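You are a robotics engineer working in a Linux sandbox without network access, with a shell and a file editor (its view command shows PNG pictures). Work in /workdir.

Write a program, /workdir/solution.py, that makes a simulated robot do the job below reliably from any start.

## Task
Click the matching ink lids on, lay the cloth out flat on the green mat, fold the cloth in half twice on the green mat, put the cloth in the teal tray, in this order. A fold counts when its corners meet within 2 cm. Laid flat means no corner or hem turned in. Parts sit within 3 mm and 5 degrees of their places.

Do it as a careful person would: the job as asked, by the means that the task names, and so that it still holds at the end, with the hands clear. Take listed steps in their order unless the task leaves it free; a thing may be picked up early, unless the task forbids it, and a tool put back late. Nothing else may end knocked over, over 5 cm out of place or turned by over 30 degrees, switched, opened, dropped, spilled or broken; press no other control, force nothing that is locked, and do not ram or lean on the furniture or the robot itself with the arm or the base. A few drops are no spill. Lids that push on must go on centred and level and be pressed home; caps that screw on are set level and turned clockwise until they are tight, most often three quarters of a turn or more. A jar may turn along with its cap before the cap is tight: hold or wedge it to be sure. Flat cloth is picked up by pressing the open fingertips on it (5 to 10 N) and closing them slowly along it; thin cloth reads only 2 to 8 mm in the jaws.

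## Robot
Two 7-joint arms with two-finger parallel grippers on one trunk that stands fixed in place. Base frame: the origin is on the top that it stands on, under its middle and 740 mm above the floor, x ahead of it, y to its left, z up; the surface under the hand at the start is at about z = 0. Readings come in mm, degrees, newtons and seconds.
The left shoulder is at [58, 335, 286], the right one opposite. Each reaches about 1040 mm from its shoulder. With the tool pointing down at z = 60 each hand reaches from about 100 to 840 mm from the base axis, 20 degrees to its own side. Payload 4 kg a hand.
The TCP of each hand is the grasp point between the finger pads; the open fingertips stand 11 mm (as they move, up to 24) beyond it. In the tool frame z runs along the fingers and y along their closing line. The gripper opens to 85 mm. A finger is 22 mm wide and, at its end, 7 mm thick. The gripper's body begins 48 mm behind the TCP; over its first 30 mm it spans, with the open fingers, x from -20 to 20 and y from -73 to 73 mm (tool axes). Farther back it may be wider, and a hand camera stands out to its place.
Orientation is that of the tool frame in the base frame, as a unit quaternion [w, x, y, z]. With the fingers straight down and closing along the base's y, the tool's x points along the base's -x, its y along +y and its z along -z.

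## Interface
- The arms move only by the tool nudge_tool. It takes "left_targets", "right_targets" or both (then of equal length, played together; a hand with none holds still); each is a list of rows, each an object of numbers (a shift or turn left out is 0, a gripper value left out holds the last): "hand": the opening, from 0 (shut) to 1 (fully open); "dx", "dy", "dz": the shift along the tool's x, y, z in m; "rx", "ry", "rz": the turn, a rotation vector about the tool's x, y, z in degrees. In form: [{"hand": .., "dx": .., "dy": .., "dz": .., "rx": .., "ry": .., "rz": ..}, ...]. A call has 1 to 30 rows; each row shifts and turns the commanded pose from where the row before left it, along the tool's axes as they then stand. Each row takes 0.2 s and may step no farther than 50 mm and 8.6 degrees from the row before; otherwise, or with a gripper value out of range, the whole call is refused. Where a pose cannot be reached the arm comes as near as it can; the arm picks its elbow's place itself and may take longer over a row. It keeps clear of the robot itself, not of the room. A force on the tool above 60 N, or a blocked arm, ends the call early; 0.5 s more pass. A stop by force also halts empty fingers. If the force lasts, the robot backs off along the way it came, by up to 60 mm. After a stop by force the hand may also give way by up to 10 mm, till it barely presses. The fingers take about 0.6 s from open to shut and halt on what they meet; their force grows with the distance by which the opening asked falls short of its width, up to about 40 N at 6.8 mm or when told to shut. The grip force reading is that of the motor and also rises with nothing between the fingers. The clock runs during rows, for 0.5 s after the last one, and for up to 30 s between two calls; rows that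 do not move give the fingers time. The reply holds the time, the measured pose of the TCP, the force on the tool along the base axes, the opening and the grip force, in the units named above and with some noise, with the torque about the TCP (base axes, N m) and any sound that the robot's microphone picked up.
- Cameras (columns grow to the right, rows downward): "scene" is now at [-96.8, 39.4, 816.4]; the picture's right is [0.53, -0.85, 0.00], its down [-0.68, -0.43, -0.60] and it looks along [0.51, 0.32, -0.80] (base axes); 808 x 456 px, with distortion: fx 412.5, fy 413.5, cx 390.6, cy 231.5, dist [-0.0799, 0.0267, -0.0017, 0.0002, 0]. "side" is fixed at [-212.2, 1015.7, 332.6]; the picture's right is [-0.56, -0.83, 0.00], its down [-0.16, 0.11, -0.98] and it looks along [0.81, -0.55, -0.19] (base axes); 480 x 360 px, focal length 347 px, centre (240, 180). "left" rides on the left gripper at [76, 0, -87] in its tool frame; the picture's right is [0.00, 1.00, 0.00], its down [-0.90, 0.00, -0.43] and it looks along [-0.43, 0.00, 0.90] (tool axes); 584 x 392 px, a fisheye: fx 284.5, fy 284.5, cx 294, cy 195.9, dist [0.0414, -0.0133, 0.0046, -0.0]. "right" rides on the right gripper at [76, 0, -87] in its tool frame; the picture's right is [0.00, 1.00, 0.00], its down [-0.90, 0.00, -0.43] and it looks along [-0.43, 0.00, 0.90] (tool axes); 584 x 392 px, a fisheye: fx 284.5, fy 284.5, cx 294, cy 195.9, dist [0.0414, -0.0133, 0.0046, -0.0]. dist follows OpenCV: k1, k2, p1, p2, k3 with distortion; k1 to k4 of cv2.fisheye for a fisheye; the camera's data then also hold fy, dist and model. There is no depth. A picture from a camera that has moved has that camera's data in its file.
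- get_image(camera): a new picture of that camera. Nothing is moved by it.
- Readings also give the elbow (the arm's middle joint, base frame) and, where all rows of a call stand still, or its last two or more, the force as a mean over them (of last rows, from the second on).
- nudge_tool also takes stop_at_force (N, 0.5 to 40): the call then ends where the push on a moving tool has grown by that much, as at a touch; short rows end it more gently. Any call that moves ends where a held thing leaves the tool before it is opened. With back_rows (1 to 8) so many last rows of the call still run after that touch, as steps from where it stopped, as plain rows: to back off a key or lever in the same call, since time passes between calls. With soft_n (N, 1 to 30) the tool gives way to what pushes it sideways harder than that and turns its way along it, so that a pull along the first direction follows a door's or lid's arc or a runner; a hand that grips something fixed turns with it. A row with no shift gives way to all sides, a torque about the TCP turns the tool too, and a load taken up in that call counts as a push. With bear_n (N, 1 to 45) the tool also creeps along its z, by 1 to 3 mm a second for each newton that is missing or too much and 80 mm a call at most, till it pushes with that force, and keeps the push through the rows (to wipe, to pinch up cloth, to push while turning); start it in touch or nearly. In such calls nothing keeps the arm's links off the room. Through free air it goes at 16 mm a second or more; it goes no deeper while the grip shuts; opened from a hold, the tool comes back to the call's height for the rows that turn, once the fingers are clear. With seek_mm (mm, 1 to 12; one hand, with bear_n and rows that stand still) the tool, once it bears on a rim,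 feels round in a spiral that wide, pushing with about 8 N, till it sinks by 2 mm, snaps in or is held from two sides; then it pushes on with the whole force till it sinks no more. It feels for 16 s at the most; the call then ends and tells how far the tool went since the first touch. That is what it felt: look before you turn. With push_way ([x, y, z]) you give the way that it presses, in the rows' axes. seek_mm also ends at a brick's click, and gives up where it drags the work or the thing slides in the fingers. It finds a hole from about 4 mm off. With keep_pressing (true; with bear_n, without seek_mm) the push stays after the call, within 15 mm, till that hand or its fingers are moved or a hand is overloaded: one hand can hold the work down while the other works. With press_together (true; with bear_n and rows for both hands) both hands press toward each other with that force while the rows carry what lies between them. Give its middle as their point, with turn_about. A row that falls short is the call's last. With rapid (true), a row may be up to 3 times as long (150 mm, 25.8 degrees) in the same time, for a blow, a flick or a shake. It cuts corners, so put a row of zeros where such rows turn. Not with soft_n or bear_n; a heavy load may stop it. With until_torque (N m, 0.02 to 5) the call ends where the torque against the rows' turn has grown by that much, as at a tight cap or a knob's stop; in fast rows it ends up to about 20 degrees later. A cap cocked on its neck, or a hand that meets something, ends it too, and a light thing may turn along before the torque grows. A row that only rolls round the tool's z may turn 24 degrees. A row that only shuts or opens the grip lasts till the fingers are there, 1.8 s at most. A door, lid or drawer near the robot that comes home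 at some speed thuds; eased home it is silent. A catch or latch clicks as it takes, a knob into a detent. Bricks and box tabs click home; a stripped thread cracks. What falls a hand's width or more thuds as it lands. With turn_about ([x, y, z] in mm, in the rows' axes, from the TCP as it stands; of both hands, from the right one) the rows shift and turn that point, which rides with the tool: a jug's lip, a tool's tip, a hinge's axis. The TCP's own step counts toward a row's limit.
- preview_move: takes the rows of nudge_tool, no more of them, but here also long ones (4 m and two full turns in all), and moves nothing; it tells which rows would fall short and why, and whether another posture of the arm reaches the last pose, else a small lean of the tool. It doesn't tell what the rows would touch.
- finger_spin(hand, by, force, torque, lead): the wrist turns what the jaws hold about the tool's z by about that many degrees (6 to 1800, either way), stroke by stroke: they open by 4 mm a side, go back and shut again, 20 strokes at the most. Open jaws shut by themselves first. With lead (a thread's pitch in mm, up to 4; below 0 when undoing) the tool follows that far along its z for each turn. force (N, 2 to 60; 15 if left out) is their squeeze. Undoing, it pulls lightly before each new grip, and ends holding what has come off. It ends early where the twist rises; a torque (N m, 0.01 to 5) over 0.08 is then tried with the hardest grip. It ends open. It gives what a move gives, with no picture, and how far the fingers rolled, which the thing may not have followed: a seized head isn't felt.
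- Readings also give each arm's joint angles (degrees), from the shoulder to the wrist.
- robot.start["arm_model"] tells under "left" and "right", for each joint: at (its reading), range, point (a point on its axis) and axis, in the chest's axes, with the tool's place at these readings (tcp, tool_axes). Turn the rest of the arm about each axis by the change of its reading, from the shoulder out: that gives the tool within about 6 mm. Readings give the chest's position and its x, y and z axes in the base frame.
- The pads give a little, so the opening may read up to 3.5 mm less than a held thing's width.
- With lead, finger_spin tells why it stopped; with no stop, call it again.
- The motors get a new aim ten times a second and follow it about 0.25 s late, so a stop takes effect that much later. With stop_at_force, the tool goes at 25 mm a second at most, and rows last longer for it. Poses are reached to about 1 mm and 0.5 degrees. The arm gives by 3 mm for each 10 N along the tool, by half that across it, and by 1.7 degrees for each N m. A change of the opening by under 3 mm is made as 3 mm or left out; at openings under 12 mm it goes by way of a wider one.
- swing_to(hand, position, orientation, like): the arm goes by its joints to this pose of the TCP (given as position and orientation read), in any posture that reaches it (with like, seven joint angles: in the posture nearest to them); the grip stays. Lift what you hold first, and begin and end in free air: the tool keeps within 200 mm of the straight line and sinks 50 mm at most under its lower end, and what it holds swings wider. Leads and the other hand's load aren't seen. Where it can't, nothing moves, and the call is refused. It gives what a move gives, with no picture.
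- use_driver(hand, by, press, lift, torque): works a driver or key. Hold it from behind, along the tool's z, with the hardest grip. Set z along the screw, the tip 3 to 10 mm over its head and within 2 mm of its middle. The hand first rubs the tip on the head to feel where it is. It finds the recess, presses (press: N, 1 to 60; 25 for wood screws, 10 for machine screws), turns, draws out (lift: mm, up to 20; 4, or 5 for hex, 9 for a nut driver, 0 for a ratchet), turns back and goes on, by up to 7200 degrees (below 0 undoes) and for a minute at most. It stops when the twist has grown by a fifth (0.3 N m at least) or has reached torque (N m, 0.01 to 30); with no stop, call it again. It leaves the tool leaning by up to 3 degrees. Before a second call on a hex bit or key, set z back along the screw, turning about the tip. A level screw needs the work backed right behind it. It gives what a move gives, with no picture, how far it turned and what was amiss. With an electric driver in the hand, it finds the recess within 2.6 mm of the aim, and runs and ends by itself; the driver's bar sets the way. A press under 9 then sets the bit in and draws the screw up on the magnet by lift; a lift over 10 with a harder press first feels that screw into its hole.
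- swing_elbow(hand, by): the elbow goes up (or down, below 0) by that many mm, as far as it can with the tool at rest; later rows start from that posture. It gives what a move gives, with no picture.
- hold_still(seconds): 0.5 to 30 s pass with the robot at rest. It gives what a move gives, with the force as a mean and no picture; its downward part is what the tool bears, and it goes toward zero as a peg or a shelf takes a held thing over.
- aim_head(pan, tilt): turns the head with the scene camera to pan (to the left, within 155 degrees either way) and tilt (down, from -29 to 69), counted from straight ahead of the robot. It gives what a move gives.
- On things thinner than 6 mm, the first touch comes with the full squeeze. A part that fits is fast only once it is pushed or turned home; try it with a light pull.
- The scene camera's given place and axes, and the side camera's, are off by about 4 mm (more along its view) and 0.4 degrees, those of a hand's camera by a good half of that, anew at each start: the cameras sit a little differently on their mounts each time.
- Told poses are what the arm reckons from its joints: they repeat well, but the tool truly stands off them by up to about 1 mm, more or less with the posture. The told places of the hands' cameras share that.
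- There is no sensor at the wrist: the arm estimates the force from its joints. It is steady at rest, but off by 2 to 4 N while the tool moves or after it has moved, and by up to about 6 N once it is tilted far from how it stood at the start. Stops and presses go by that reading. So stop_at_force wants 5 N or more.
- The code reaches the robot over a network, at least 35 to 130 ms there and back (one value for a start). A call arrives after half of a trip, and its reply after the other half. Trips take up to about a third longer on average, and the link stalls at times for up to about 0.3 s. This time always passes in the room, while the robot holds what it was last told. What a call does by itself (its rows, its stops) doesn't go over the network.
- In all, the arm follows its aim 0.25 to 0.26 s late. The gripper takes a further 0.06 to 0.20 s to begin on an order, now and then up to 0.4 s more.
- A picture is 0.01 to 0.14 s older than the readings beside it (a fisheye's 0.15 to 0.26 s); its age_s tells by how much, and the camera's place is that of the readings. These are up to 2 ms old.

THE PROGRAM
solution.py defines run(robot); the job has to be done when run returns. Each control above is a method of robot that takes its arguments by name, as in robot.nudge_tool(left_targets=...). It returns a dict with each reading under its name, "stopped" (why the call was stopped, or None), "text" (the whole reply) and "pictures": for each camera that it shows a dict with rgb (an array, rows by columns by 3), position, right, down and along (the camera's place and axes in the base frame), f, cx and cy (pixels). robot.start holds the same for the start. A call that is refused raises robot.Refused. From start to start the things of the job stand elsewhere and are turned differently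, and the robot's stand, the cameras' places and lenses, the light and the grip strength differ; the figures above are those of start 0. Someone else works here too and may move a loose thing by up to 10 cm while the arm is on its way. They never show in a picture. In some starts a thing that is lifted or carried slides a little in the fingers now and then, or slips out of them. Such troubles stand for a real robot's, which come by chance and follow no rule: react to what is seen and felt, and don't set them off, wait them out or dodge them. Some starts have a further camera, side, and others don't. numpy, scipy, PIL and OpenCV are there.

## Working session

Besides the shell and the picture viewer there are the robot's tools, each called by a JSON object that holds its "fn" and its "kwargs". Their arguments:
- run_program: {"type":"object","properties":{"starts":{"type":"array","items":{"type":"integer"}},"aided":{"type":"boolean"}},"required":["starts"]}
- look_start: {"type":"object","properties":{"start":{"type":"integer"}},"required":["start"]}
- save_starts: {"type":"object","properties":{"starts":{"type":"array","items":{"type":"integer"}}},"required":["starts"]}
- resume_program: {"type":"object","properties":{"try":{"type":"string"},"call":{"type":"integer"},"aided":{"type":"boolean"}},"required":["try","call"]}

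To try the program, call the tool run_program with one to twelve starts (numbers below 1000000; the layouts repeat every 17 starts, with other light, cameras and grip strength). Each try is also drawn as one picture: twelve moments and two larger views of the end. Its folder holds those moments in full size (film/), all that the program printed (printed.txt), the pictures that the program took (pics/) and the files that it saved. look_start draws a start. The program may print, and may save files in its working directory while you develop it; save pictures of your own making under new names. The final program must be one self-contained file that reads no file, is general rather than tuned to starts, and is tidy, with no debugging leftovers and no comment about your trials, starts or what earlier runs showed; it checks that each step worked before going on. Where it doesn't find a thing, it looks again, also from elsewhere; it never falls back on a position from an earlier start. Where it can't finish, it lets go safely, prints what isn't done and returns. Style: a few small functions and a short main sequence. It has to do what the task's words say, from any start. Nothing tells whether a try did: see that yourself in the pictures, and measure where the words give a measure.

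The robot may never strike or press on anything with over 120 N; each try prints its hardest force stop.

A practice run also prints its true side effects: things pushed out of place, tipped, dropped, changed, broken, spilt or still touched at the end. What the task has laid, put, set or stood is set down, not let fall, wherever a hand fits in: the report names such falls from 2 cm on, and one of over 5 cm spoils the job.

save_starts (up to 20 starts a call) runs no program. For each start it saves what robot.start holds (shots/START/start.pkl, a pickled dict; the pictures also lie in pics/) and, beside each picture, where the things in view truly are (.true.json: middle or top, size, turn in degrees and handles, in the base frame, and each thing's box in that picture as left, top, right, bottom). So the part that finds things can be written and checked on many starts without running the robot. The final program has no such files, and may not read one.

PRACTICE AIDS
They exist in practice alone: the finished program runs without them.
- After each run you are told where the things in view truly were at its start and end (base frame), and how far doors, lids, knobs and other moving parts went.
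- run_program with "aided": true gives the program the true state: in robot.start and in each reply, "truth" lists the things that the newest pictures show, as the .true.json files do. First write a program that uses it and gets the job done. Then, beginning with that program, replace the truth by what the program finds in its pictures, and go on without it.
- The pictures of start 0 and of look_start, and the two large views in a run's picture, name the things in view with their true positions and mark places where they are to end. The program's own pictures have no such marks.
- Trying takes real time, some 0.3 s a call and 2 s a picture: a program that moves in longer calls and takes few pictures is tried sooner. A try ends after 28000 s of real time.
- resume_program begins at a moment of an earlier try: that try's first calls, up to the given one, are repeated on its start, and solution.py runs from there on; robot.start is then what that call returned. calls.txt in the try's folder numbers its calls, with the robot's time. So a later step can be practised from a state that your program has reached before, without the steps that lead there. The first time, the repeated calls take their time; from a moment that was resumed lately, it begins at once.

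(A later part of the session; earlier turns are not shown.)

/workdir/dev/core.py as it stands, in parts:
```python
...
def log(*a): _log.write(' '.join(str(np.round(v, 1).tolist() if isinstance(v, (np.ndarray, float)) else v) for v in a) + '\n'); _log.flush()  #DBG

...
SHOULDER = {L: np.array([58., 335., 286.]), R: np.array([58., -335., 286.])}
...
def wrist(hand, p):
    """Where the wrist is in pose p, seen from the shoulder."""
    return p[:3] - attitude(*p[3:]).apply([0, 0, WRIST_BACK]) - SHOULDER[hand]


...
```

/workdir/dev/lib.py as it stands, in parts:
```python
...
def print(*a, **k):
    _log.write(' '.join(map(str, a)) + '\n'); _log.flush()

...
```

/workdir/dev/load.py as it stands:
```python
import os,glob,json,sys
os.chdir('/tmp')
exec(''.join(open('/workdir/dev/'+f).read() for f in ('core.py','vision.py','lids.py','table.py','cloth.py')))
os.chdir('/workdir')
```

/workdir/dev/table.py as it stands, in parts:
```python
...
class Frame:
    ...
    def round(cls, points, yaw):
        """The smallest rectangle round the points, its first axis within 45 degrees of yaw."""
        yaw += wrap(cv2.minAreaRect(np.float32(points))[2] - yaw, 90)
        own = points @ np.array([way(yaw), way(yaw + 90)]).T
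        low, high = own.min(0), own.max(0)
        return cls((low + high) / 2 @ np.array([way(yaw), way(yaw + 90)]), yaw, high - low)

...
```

View /tmp/a.png

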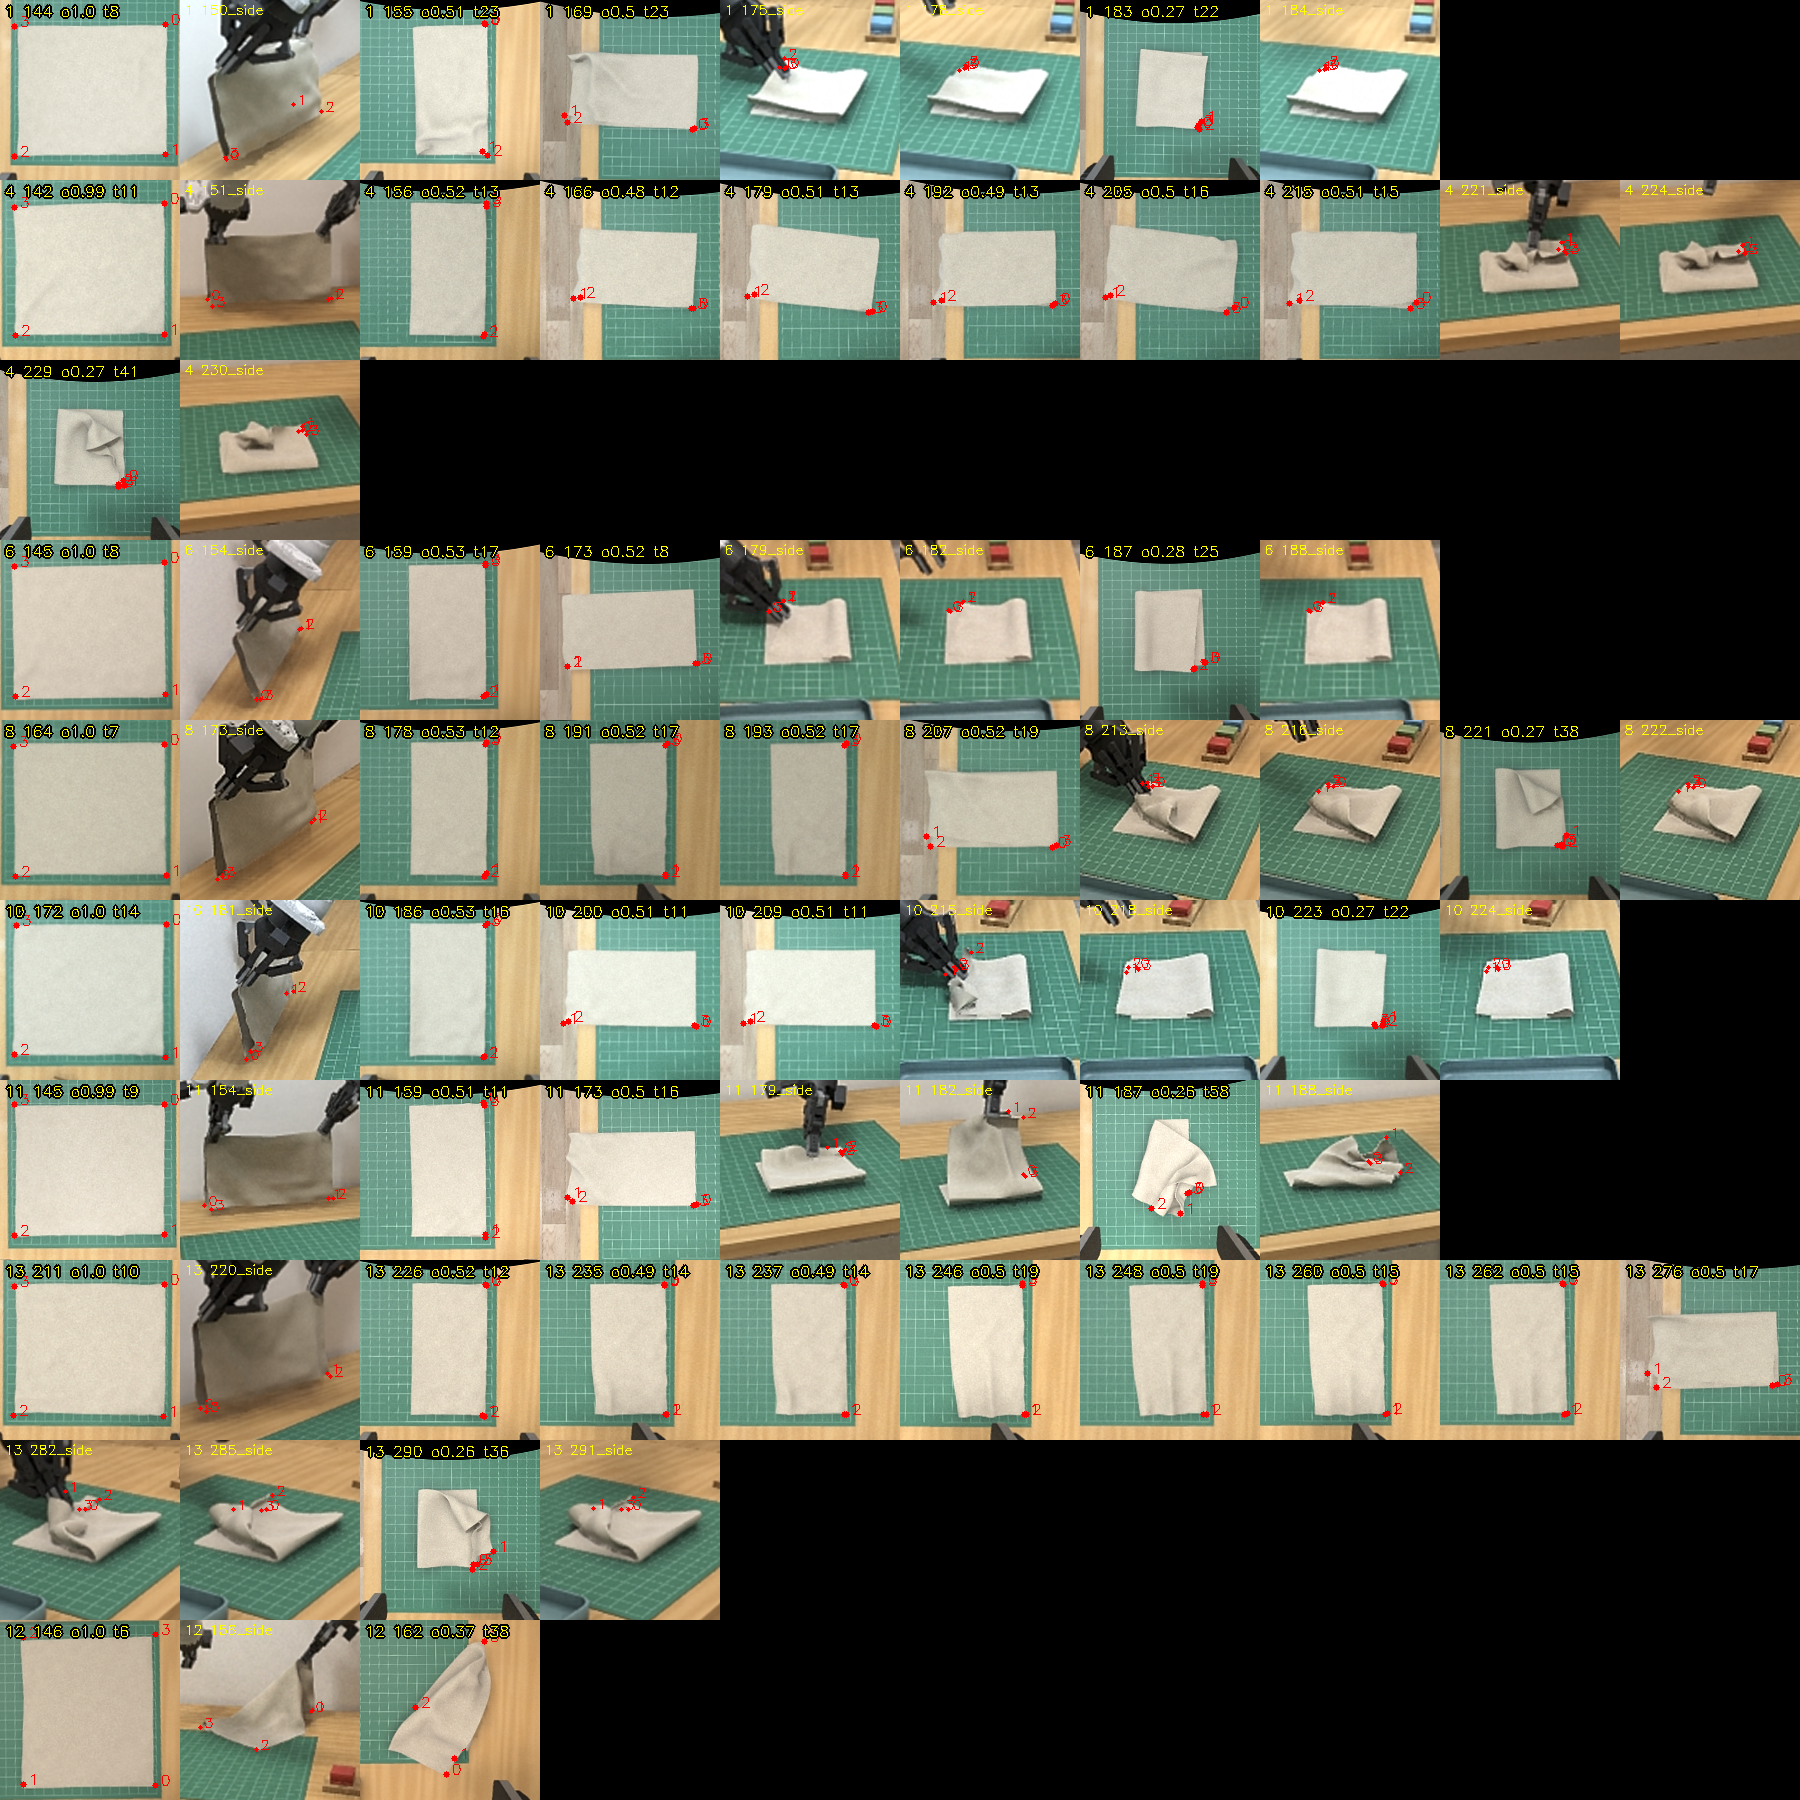

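```bash
cd /workdir; python3 - <<'EOF'
import re,glob
for d in sorted(glob.glob('runs/121_*')+glob.glob('runs/123_*')):
    ls=[l for l in open(d+'/log.txt') if not l.startswith('   resync')]
    out=[]
    for i,l in enumerate(ls):
        if re.match(r'GRIP [\d.]+$',l.strip()):
            j=max(k for k in range(i) if ls[k].startswith('NOTE [') )
            seq=[re.search(r'p=\[[^,]*, [^,]*, ([-\d.]+).*F=\[[^]]*, ([-\d.]+)\] w=([\d.]+) gf=([\d.]+)',x) for x in ls[j-2:i]]
            out.append(' '.join(f"z{m[1]}F{float(m[2]):.0f}w{float(m[3]):.0f}" for m in seq if m)[:60]+' ='+l.split()[1])
    if out: print(d[5:],' | '.join(out[:4]))
EOF
grep -A12 "GRIP.*depth" runs/123_start11/log.txt | cut -c1-170 | head -12;  grep -A6 "GRIP.*depth" runs/123_start6/log.txt | cut -c1-170 | head -8; grep -A6 "STAGE FLAT" runs/123_start12/log.txt | cut -c1-250;  grep -A14 "STAGE FLAT" runs/123_start12/log.txt | tail -8 | cut -c1-330
```

```text
121_start1 z36.2F-1w46 z25.3F6w47 z26.7F1w3 =2.8 | z38.4F0w46 z23.5F-0w46 z29.5F3w3 =3.2
121_start10 z35.1F3w46 z24.8F10w47 z26.9F7w7 =6.8 | z37.0F0w46 z25.3F5w46 z27.8F3w2 =2.0
121_start15 z37.1F2w46 z25.7F9w46 z27.4F2w4 =4.4 | z35.4F2w46 z26.0F8w46 z29.4F6w4 =4.0
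121_start16 z36.9F0w46 z25.6F6w47 z29.9F8w3 =2.8 | z37.5F0w46 z26.8F4w47 z29.1F3w4 =3.9
121_start3 z38.2F0w46 z25.8F4w46 z27.6F0w2 =2.4 | z39.8F2w46 z27.4F4w46 z29.1F2w4 =3.6
121_start5 z36.3F2w46 z26.0F9w47 z27.5F4w4 =4.0
121_start6 z37.4F1w46 z25.7F9w47 z29.4F4w3 =3.0
121_start7 z37.3F2w46 z26.0F7w46 z28.1F3w3 =2.8 | z37.8F2w46 z26.9F5w47 z29.5F2w4 =3.6
121_start8 z38.8F2w46 z26.4F7w46 z32.2F9w2 =2.3
123_start0 z37.4F1w46 z24.7F6w46 z27.4F3w3 z27.3F3w3 z27.3F3w3 z27.3F3w =3.0 | z34.9F0w46 z24.5F6w46 z27.1F3w0 z27.1F3w0 z27.1F4w0 z27.1F4w =0.0 | z34.8F1w46 z25.1F6w46 z27.3F4w0 z27.3F4w0 =0.0 | z35.6F1w46 z25.4F6w47 z27.1F5w0 z27.1F3w0 z27.1F4w0 z27.1F3w =0.0
123_start1 z35.3F-0w46 z25.3F9w47 z28.1F5w6 z27.9F5w6 z27.9F5w6 z27.9F5 =6.0
123_start10 z35.1F2w46 z24.9F9w47 z26.0F3w3 z26.0F4w3 z26.0F4w3 z26.0F4w =2.7
123_start11 z36.2F-0w46 z25.3F7w47 z31.0F10w4 z31.0F10w4 z30.9F10w4 z31. =3.6
123_start13 z35.6F0w46 z25.7F10w47 z26.5F2w0 z26.5F3w0 =0.0 | z35.4F0w46 z25.8F10w47 z27.3F4w0 z27.1F6w0 =0.0 | z34.9F1w46 z26.0F10w47 z27.0F4w0 z26.9F5w0 z26.9F5w0 z26.9F4 =0.3 | z35.3F2w46 z26.0F10w47 z27.6F8w3 z27.6F8w3 z27.6F8w3 z27.6F8 =2.9
123_start4 z36.6F1w46 z25.7F10w46 z30.0F8w3 z29.8F7w3 =2.9 | z34.5F1w46 z24.9F7w47 z28.5F4w2 z28.5F5w2 z28.5F5w2 z28.5F5w =1.7 | z36.3F2w46 z23.9F5w46 z25.9F0w2 z26.1F0w2 z26.1F0w2 z26.1F0w =2.4 | z34.7F2w46 z25.0F8w47 z28.5F3w2 z28.4F3w2 z28.4F3w2 z28.4F3w =2.4
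123_start5 z35.8F1w46 z26.0F12w46 z27.3F6w3 z27.3F6w3 z27.3F6w3 z27.3F6 =2.6
123_start6 z37.5F1w46 z25.6F7w46 z26.8F3w3 z26.8F3w3 z26.8F3w3 z26.8F3w =3.0
123_start8 z35.2F-0w46 z26.2F11w47 z27.8F6w1 z27.8F7w1 z27.8F7w1 z27.8F =1.2 | z37.2F1w46 z26.4F7w47 z27.9F4w3 z27.9F4w3 z27.9F4w3 z27.9F4w =2.7
GRIP 3.2 depth 25.8
[178] t=348.6 l n=24 p=[642.9, 447.1, 31.5, 34.4, 10.7, 45.9] F=[2.6, -1.9, 2.0] w=3.2 gf=20.9 ['stops so far: 1, the hardest at 60 N']
[179] picture side [[614.0, 398.0, 6.0], [631.0, 415.0, 16.0], [593.0, 424.0, 21.0], [609.0, 400.0, 3.0]] 0.3 34.0
PEEK over [[-66, -28, 6], [-42, -28, 16], [-62, 6, 21], [-68, -23, 3]] pairs [26.0, 34.0] all 39 open 0.3
[180] t=350.1 l n=1 p=[642.6, 447.4, 36.1, 34.4, 10.7, 45.9] F=[1.8, -2.0, 0.8] w=18.4 gf=0.1 ['stops so far: 1, the hardest at 60 N']
[181] t=352.5 l n=9 p=[659.8, 429.0, 137.3, 37.5, 12.9, 30.8] F=[1.6, 0.1, 1.6] w=18.4 gf=0.4 ['stops so far: 1, the hardest at 60 N']
[182] picture side [[614.0, 398.0, 5.0], [648.0, 392.0, 119.0], [612.0, 403.0, 116.0], [609.0, 400.0, 3.0]] 0.2 125.0
PEEK left [[-66, -28, 5], [-46, -56, 119], [-64, -23, 116], [-68, -23, 3]] pairs [6.0, 38.0] all 123 open 0.2
[183] t=355.2 l n=7 p=[611.2, 422.4, 62.0, 45.3, 0.2, -0.2] F=[0.4, 0.8, 0.9] w=3.6 gf=5.8 ['stops so far: 1, the hardest at 60 N']
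[184] t=356.9 l n=5 p=[613.0, 423.3, 31.0, 45.3, 0.5, -0.3] F=[0.6, 2.0, 9.0] w=3.6 gf=6.0 ['stops so far: 1, the hardest at 60 N']
NOTE pat [0.6, 2.0, 9.0]
[185] t=357.9 l n=2 p=[610.9, 422.7, 111.9, 45.3, 0.3, -0.2] F=[1.6, -1.1, -0.4] w=3.6 gf=6.5 ['stops so far: 1, the hardest at 60 N']
GRIP 2.2 depth 13.1
[178] t=328.8 l n=28 p=[677.7, 470.9, 33.4, 36.5, 10.8, 46.3] F=[-1.2, 0.6, 1.1] w=2.2 gf=32.7 
[179] picture side [[667.0, 428.0, 4.0], [641.0, 442.0, 18.0], [639.0, 440.0, 19.0], [665.0, 430.0, 3.0]] 0.3 26.0
PEEK over [[-58, -44, 4], [-66, -16, 18], [-69, -16, 19], [-58, -41, 3]] pairs [3.0, 3.0] all 34 open 0.3
[180] t=330.2 l n=1 p=[677.2, 471.2, 38.0, 36.5, 10.8, 46.2] F=[-1.2, -0.1, 0.3] w=18.5 gf=0.1 
[181] t=332.7 l n=9 p=[716.6, 451.9, 139.3, 39.6, 12.9, 31.0] F=[0.5, -1.7, -0.6] w=18.5 gf=0.0 
[182] picture side [[667.0, 428.0, 4.0], [642.0, 438.0, 15.0], [639.0, 438.0, 16.0], [665.0, 430.0, 3.0]] 0.3 25.0
STAGE FLAT [[-164, -163, 4], [-163, 116, 3], [147, 116, 3], [154, -163, 3]] pairs [279.0, 279.0] all 422 open 1.0
[147] t=287.6 r n=17 p=[582.9, 375.9, 74.4, 45.3, 37.8, 0.0] F=[0.0, 1.1, 0.9] w=37.6 gf=0.1 l n=17 p=[777.6, 576.5, 74.6, 45.8, 10.1, -0.0] F=[0.3, 0.4, 1.2] w=38.4 gf=0.0 
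[148] t=289.0 r n=4 p=[584.6, 377.8, 27.8, 45.3, 38.7, -0.2] F=[-2.7, -6.2, 16.6] w=38.4 gf=2.2 l n=4 p=[778.8, 576.3, 27.0, 45.9, 10.3, -0.1] F=[-5.1, -2.6, 15.2] w=38.9 gf=2.8 
NOTE [[-2.7, -6.2, 16.6], [-5.1, -2.6, 15.2]]
[149] t=296.4 r n=8 p=[589.8, 376.3, 28.8, 45.6, 39.2, -0.6] F=[3.1, -2.6, 14.9] w=2.3 gf=9.4 l n=8 p=[779.3, 579.6, 28.7, 45.7, 10.5, 0.3] F=[-2.2, 0.8, 12.4] w=4.0 gf=4.6 
[150] t=297.3 r n=2 p=[589.8, 376.3, 28.8, 45.6, 39.2, -0.6] F=[3.1, -2.6, 14.9] w=2.3 gf=9.1 l n=2 p=[779.3, 579.6, 28.7, 45.7, 10.5, 0.3] F=[-2.0, 0.9, 12.4] w=4.0 gf=4.7 
[151] t=298.3 r n=2 p=[589.8, 376.3, 28.8, 45.6, 39.2, -0.6] F=[3.2, -2.5, 14.9] w=2.3 gf=9.1 l n=2 p=[779.3, 579.6, 28.7, 45.7, 10.5, 0.3] F=[-2.1, 1.1, 12.3] w=4.0 gf=4.8 
[152] t=299.3 r n=2 p=[589.8, 376.3, 28.8, 45.6, 39.2, -0.6] F=[3.1, -2.6, 14.8] w=2.3 gf=9.6 l n=2 p=[779.3, 579.6, 28.7, 45.7, 10.5, 0.3] F=[-2.1, 0.8, 12.4] w=4.0 gf=4.1 
[153] t=300.3 r n=2 p=[589.8, 376.3, 28.8, 45.6, 39.2, -0.6] F=[3.1, -2.6, 14.9] w=2.3 gf=9.2 l n=2 p=[779.3, 579.6, 28.7, 45.7, 10.5, 0.3] F=[-2.1, 0.9, 12.3] w=4.0 gf=4.7 
GRIP [(2.3, np.float64(38.0)), (4.0, np.float64(10.0))]
[154] t=301.6 r n=16 p=[582.6, 376.1, 80.7, 45.5, 37.8, -0.3] F=[1.2, 1.2, 0.0] w=2.3 gf=9.1 l n=16 p=[777.6, 575.5, 83.8, 45.6, 11.7, 0.3] F=[-1.1, 1.1, -0.3] w=0.0 gf=30.4 ['stopped in row 3 (left hand): the held thing left the tool; the commanded pose is now the measured one']
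   resync right [-203.1, 204.5, -82.8, 0.5, -0.2, -0.3]
   resync left [-192.8, 190.8, -72.6, -7.9, 6.4, 58.7]
[155] t=304.2 r n=10 p=[785.0, 172.5, 161.7, 45.2, 37.9, 0.3] F=[0.7, 0.3, -0.1] w=2.3 gf=9.3 l n=10 p=[970.7, 385.5, 157.5, 53.7, 5.2, -57.9] F=[-2.4, -0.6, -0.8] w=0.0 gf=30.1 
[156] picture side [[788.0, 150.0, 16.0], [787.0, 149.0, 19.0], [670.0, 397.0, 3.0], [866.0, 417.0, 2.0]] 0.4 153.0
```

```bash
cd /workdir; ls runs/115_start6; for d in runs/*/; do if [ -f $d/solution.py ]; then echo $d $(grep -o "apex=[0-9.]*" $d/solution.py | tail -1); fi; done 2>/dev/null | awk '{print $2}' | sort | uniq -c; grep -l apex dev/*.py; grep -h "apex" dev/w*.py dev/x*.py dev/y*.py dev/cloth_0*.py dev/cloth_110.py | cut -c1-200 | sort -u | head
```

```text
calls.txt
film
film.png
log.txt
look001_scene.pkl
look003_left.pkl
look008_left.pkl
look014_left.pkl
look019_side.pkl
look024_left.pkl
look026_left.pkl
look027_side.pkl
look029_left.pkl
look031_left.pkl
look036_left.pkl
look042_left.pkl
look043_side.pkl
pics
printed.txt
solution.py
    205 
     49 apex=0.37
dev/cloth.py
dev/cloth_085.py
dev/cloth_093.py
dev/cloth_110.py
dev/cloth_118.py
dev/cloth_121.py
dev/par.py
dev/w10.py
dev/w8.py
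dev/z3.py
             short=21, grip2=40, z2=17, lean2=45, apex=0.37, tol1=16, tol2=22)
    apex = {hand: arms.tip(hand) - attitude(*arms.pose(hand)[3:]).apply([0, 0, depth[hand]]) for hand in depth}
    page = lambda t: edgewise(goal + (start - goal) * (1 + np.cos(np.pi * t)) / 2, P['z2'] * t + P['apex'] * length * np.sin(np.pi * t), bar, 85 - (85 + P['lean2']) * t)
    page = lambda t: edgewise(goal + (start - goal) * (1 + np.cos(np.pi * t)) / 2, P['z2'] * t + P['apex'] * length * np.sin(np.pi * t), strip.yaw, 85 - (85 + P['lean2']) * t)
    span = gap(apex[R], apex[L]) - depth[R] * np.sin(np.radians(splay[R]))
P = dict(peek=True, peek2=True, in1R=20, in1L=14, tipoff=0, short=19, grip2=36, z2=15, lean2=50, apex=0.37)
```

```bash
cd /workdir; python3 dev/stage.py 123 128 'STAGE GOOD|STAGE REJ' 'FAILED|SLIDE' 0,1,4,5,8,10 330 0; grep -h -B1 "blocked" runs/123_start{0,4,5}/log.txt | cut -c1-420 | head -6
```

```text
[332] t=660.8 r n=9 p=[477.2, -108.3, 73.6, 58.7, 24.9, 0.0] F=[0.1, -0.4, 0.4] w=46.2 gf=0.1 l n=9 p=[516.2, 103.9, 74.6, 80.8, 15.1, 0.2] F=[-2.1, 1.7, -0.6] w=45.9 gf=0.0 
[333] t=662.3 r n=4 p=[484.0, -108.0, 32.9, 59.9, 25.8, -2.0] F=[0.1, -0.7, -0.8] w=46.2 gf=0.1 l n=4 p=[516.1, 103.2, 22.5, 80.9, 14.9, 0.1] F=[-1.9, 0.7, 4.1] w=46.2 gf=0.3 ['the right upper arm leant on something, up to 93 N', 'hardest press of base, trunk or arm so far: 91 N', 'stops so far: 1', 'stopped in row 4 (right hand): the arm was blocked (upper arm on something outside); the commanded pose is now the mea
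--
[273] t=518.7 r n=9 p=[493.7, -106.2, 73.2, 54.8, 24.8, 0.2] F=[-1.2, -1.0, -1.2] w=46.3 gf=0.0 l n=9 p=[491.2, 106.6, 72.9, 91.9, 15.0, 0.2] F=[0.2, 0.8, 0.7] w=46.1 gf=0.0 
[274] t=520.7 r n=4 p=[501.0, -105.1, 24.5, 55.9, 25.8, -1.3] F=[-2.1, -3.5, 11.3] w=46.3 gf=0.0 l n=4 p=[495.6, 107.4, 25.2, 92.4, 14.3, -0.8] F=[-1.6, 1.3, 5.0] w=43.9 gf=0.1 ['the right upper arm leant on something, up to 71 N', 'hardest press of base, trunk or arm so far: 71 N', 'stops so far: 1', 'stopped in row 4 (right hand): the arm was blocked (upper arm on something outside); the commanded pose is now the m
--
```

View /tmp/a.png

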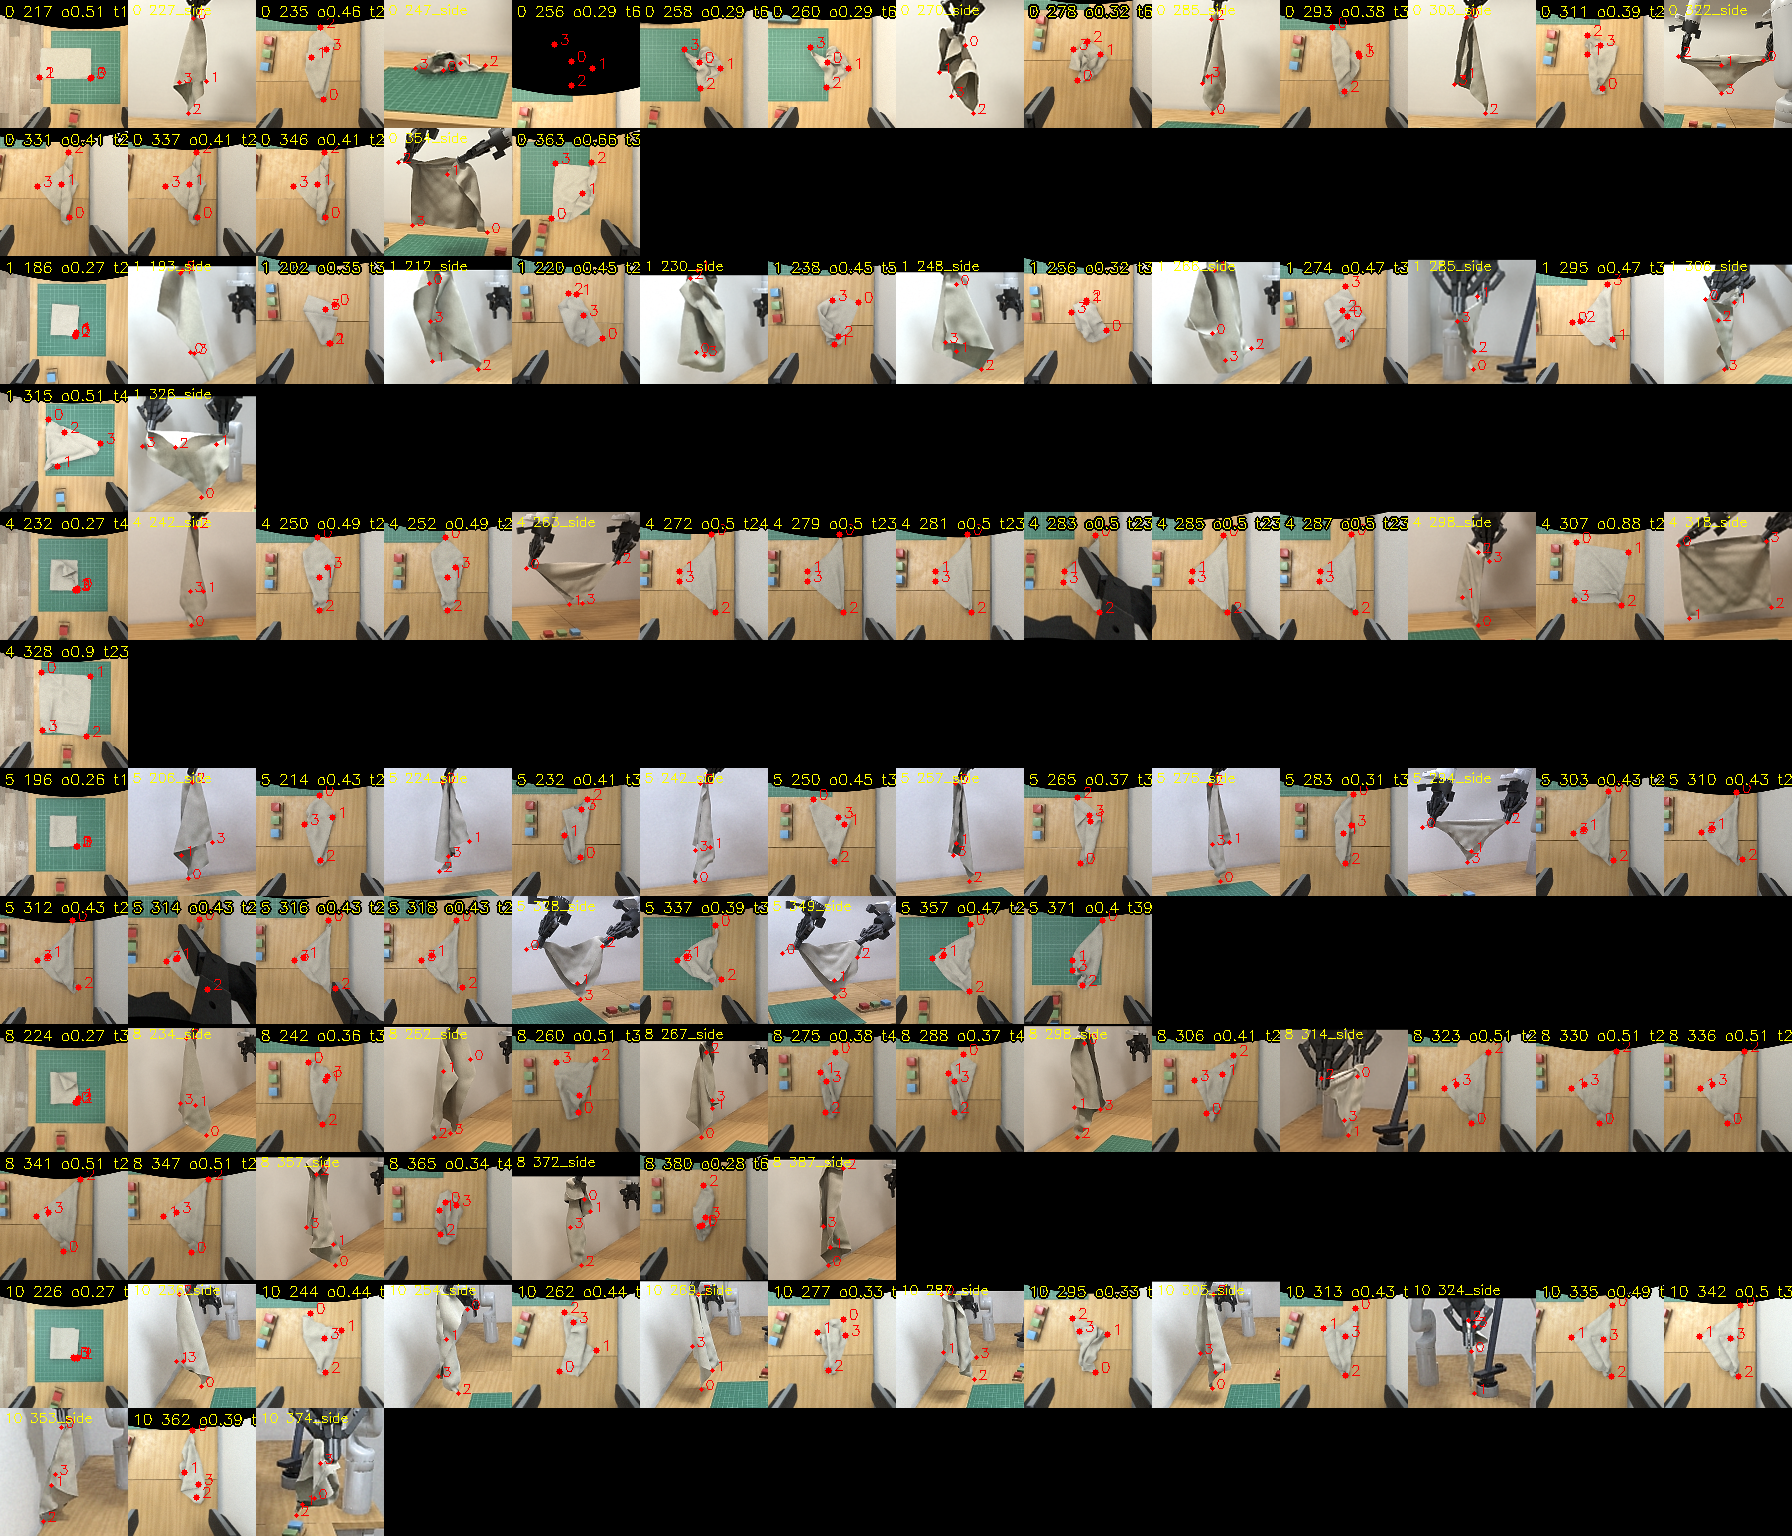

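```bash
cd /workdir; python3 - <<'EOF'
import re,glob,numpy as np
exec(open('/workdir/dev/load.py').read())
rows=[]
for d in sorted(glob.glob('runs/11[0-9]_*')+glob.glob('runs/12*')):
    try: ls=open(d+'/log.txt').read().split('\n')
    except: continue
    for l in ls:
        m=re.search(r' r n=\d+ p=(\[[^]]*\])',l)
        if not m: 
            if 'leant' in l: print(d,l[:60],re.search(r'the [a-z ]*leant[^\']*',l).group(0))
            continue
        p=np.array(eval(m.group(1))); w=wrist(R,p)+SHOULDER[R]
        ab=lambda v:((v[0]+v[1])/2**.5,(v[1]-v[0])/2**.5)
        rows.append((*ab(w),w[2],*ab(p),p[3],p[4],'leant' in l))
        if 'leant' in l: print(d[5:],l[:6],'wrist',np.round(rows[-1][:3]),'tcp',np.round(rows[-1][3:5]),p[3:],re.search(r'the [a-z ]*leant[^\']*',l).group(0)[4:])
r=np.array(rows); ok=r[(r[:,7]==0)&(r[:,1]<-385)]
print(len(ok)); 
print(np.round(ok[np.argsort(ok[:,1])][:30,:7]).astype(int))
EOF
grep -h ELBOW runs/123_start*/log.txt | cut -c1-150 | head -8; grep -c ELBOW runs/123_start*/log.txt | tr '\n' ' '
```

```text
runs/118_start5 [210] ELBOW left [-41.1, -43.7, 78.6] [-36.2, 6.7, 84.0] [-4 the left wrist leant on something, up to 5 N chest position: [-0.0, -0.1, 285.6] chest axes: [[1.0, 0.0, 0.0], [0.0, 1.0, 0.0], [0.0, 0.0, 1.0]] head pan, tilt: [22.4, 46.6] stops so far: 1
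123_start0 [333]  wrist [ 133. -443.  312.] tcp [ 266. -419.] [59.9 25.8 -2. ] right upper arm leant on something, up to 93 N
123_start0 [334]  wrist [ 133. -443.  312.] tcp [ 266. -419.] [60.1 25.8 -2. ] right upper arm leant on something, up to 13 N
123_start0 [335]  wrist [ 133. -444.  409.] tcp [ 266. -420.] [59.9 25.8 -2. ] right upper arm leant on something, up to 9 N
123_start10 [337]  wrist [ 138. -433.  307.] tcp [ 273. -417.] [56.4 25.9 -2. ] right upper arm leant on something, up to 65 N
123_start4 [274]  wrist [ 146. -447.  304.] tcp [ 280. -429.] [55.9 25.8 -1.3] right upper arm leant on something, up to 71 N
123_start4 [275]  wrist [ 147. -447.  304.] tcp [ 280. -429.] [55.8 25.7 -1.2] right upper arm leant on something, up to 21 N
123_start5 [305]  wrist [ 139. -448.  308.] tcp [ 272. -430.] [56.8 25.6 -1.7] right upper arm leant on something, up to 69 N
123_start5 [306]  wrist [ 139. -447.  307.] tcp [ 272. -430.] [56.4 25.6 -1.7] right upper arm leant on something, up to 10 N
123_start6 [325]  wrist [  91. -377.  556.] tcp [  92. -378.] [20.3  0.3 -0.1] right upper arm leant on something, up to 26 N
123_start6 [326]  wrist [  91. -377.  555.] tcp [  92. -379.] [20.2  0.3 -0.2] right upper arm leant on something, up to 8 N
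123_start6 [327]  wrist [  91. -377.  555.] tcp [  92. -379.] [20.2  0.3 -0.1] right upper arm leant on something, up to 5 N
123_start6 [331]  wrist [ 302. -387.  491.] tcp [ 335. -382.] [55.7  6.2 -0.3] right upper arm leant on something, up to 14 N
123_start8 [325]  wrist [ 132. -430.  314.] tcp [ 263. -401.] [61.3 25.6 -1.7] right upper arm leant on something, up to 65 N
123_start8 [332]  wrist [ 151. -446.  322.] tcp [ 273. -392.] [73.4 25.3 -2. ] right upper arm leant on something, up to 62 N
123_start8 [333]  wrist [ 151. -445.  322.] tcp [ 273. -393.] [73.4 25.3 -2.2] right upper arm leant on something, up to 10 N
123_start8 [334]  wrist [ 152. -445.  410.] tcp [ 273. -393.] [73.4 25.2 -2.1] right upper arm leant on something, up to 8 N
123_start8 [343]  wrist [ 156. -434.  321.] tcp [ 271. -375.] [75.7 24.5 -1.5] right upper arm leant on something, up to 71 N
418
[[ 481 -490  383  618 -350   77   38]
 [ 209 -477  432  336 -436   56   25]
 [ 460 -460  513  710 -376   63   58]
 [ 458 -458  520  702 -378   63   56]
 [ 309 -457  303  453 -459   45   28]
 [ 313 -457  303  455 -456   44   27]
 [ 454 -457  530  691 -378   63   54]
 [ 457 -455  527  698 -376   63   55]
 [ 448 -454  544  678 -378   64   51]
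 [ 447 -453  550  672 -379   63   50]
 [ 451 -453  543  680 -379   63   51]
 [ 450 -453  543  679 -377   63   51]
 [ 448 -453  548  673 -379   63   50]
 [ 300 -453  438  431 -453   45   25]
 [ 451 -452  541  685 -382   62   52]
 [ 455 -452  523  700 -374   63   56]
 [ 450 -452  546  677 -379   62   50]
 [ 309 -451  361  443 -450   44   26]
 [ 309 -451  361  443 -450   44   26]
 [ 209 -451  305  341 -430   54   26]
 [ 496 -451  369  593 -447   46   18]
 [ 460 -451  511  710 -370   63   58]
 [ 456 -450  531  694 -373   63   54]
 [ 452 -450  533  689 -374   63   54]
 [ 455 -450  530  694 -373   63   54]
 [ 211 -450  305  341 -429   54   25]
 [ 480 -450  447  591 -447   46   21]
 [ 308 -450  392  440 -451   44   25]
 [ 309 -450  361  444 -450   44   26]
 [ 501 -450  323  596 -449   46   18]]
[102] ELBOW right [-48.8, -8.2, 77.9] [-9.4, -25.4, 76.4] [-39.6, -12.5, 81.1] [75.9, 58.2, 27.2, 30.4, -1.9, 42.3, -26.0] torque: [0.17, -0.19, 0.09]
[158] ELBOW left [-24.1, 17.2, 40.9] [-8.3, -6.2, 52.2] [-18.3, 8.2, 47.0] [-39.2, 72.5, -16.4, 16.1, 14.2, 104.0, 83.2] torque: [-0.18, -0.1, 0.09] r
[361] ELBOW left [-16.8, -71.4, 92.8] [-18.4, 0.9, 111.3] [-17.7, -47.2, 105.9] [10.1, 65.4, 28.3, 38.7, -5.3, 57.6, -44.9] force: 0.0 right_joint ang
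[167] ELBOW left [-27.6, 22.9, 39.5] [-8.3, -6.1, 53.2] [-21.7, 12.7, 45.6] [-39.7, 73.1, -23.2, 16.2, 20.4, 106.5, 82.5] _torque: [0.16, 0.07, 0.01] 
[293] ELBOW left [-46.7, -54.0, 123.0] [-26.9, 10.5, 133.6] [-42.8, -42.1, 128.0] [30.3, 59.2, 27.5, 47.3, -10.8, 69.3, -58.2] orque: [0.31, 0.21, 0.1
[307] ELBOW left [-35.1, -43.4, 73.4] [-30.6, 5.7, 79.1] [-35.2, -32.5, 78.3] [17.2, 56.5, 30.5, 30.4, 13.5, 63.3, -54.3] 3, 0.25] right_grip_width: 2
[198] ELBOW left [-27.3, 22.5, 37.9] [-8.0, -6.0, 50.4] [-26.4, 20.5, 39.8] [-41.0, 73.8, -35.8, 16.1, 32.1, 105.5, 80.2] torque: [-0.09, -0.12, 0.07]
[207] ELBOW left [-137.7, 11.6, 216.1] [-24.7, -50.3, 251.8] [-66.7, -30.2, 246.0] [-73.3, 41.1, -14.4, 92.3, -43.1, 52.5, 41.7] _torque: [-0.04, -0.0
runs/123_start0/log.txt:3 runs/123_start1/log.txt:3 runs/123_start10/log.txt:4 runs/123_start11/log.txt:2 runs/123_start12/log.txt:2 runs/123_start13/log.txt:4 runs/123_start2/log.txt:0 runs/123_start4/log.txt:4 runs/123_start5/log.txt:2 runs/123_start6/log.txt:4 runs/123_start8/log.txt:3 runs/123_start9/log.txt:0 
```

```bash
cd /workdir; ls; ls dev; wc -l dev/core.py dev/vision.py dev/lids.py dev/table.py dev/cloth.py; cat dev/par.py; cat dev/t.sh
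```

```text
__pycache__
dev
pics
runs
shots
solution.py
start0
build.sh
cloth.py
cloth_037.py
cloth_038.py
cloth_057.py
cloth_085.py
cloth_093.py
cloth_110.py
cloth_118.py
cloth_121.py
colstat.py
core.py
corner.py
crop.py
e1.py
e2.py
e3.py
e4.py
e5.py
e6.py
e7.py
e8.py
e8b.py
e9.py
ed.py
fake.py
g.sh
geo.py
grid.py
hand.py
held.py
last.sh
lastlooks.sh
lib.py
lidpics.py
lids.py
lids_118.py
load.py
m1.py
m2.py
m3.py
m4.py
moved.py
padgeo.py
par.py
q1.py
s.sh
seq.py
sheet.py
showmask.py
stage.py
story.py
t.sh
table.py
tcal.py
tips.py
tlid.py
tmask.py
top.py
trim.py
ttable.py
tv.py
two.sh
vision.py
w1.py
w10.py
w11.py
w12.py
w13.py
w14.py
w15.py
w16.py
w17.py
w18.py
w19.py
w2.py
w3.py
w4.py
w5.py
w6.py
w7.py
w8.py
w9.py
x0.py
x1.py
x10.py
x11.py
x2.py
x3.py
x4.py
x5.py
x6.py
x7.py
x8.py
x9.py
y1.py
y2.py
y3.py
y4.py
y5.py
y6.py
y7.py
y8.py
y9.py
z1.py
z2.py
z3.py
z4.py
z5.py
z6.py
z7.py
z8.py
z9.py
zc.py
zoom.py
  218 dev/core.py
   87 dev/vision.py
  261 dev/lids.py
  103 dev/table.py
  669 dev/cloth.py
 1338 total


P = dict(passes=4, rope=375, jut=22, rounds=7, inset=18, opening=46, slack=6, tilt=25, release=60, peek=True, open1=38, in1R=24, in1L=14, runup=410, span1=250,
         short=4, grip2=62, z2=17, lean2=45, apex=0.37, tol1=15, tol2=22, beyond=17, thick=1.4, bites=(24, 32, 28, 36, 30, 24), bite2=32, nose=26, final=52, past=4, tows=4)
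cd /workdir; (cat dev/par.py dev/$1; echo "P.update($2)") > /tmp/main.py; bash dev/build.sh /tmp/main.py >/dev/null
```

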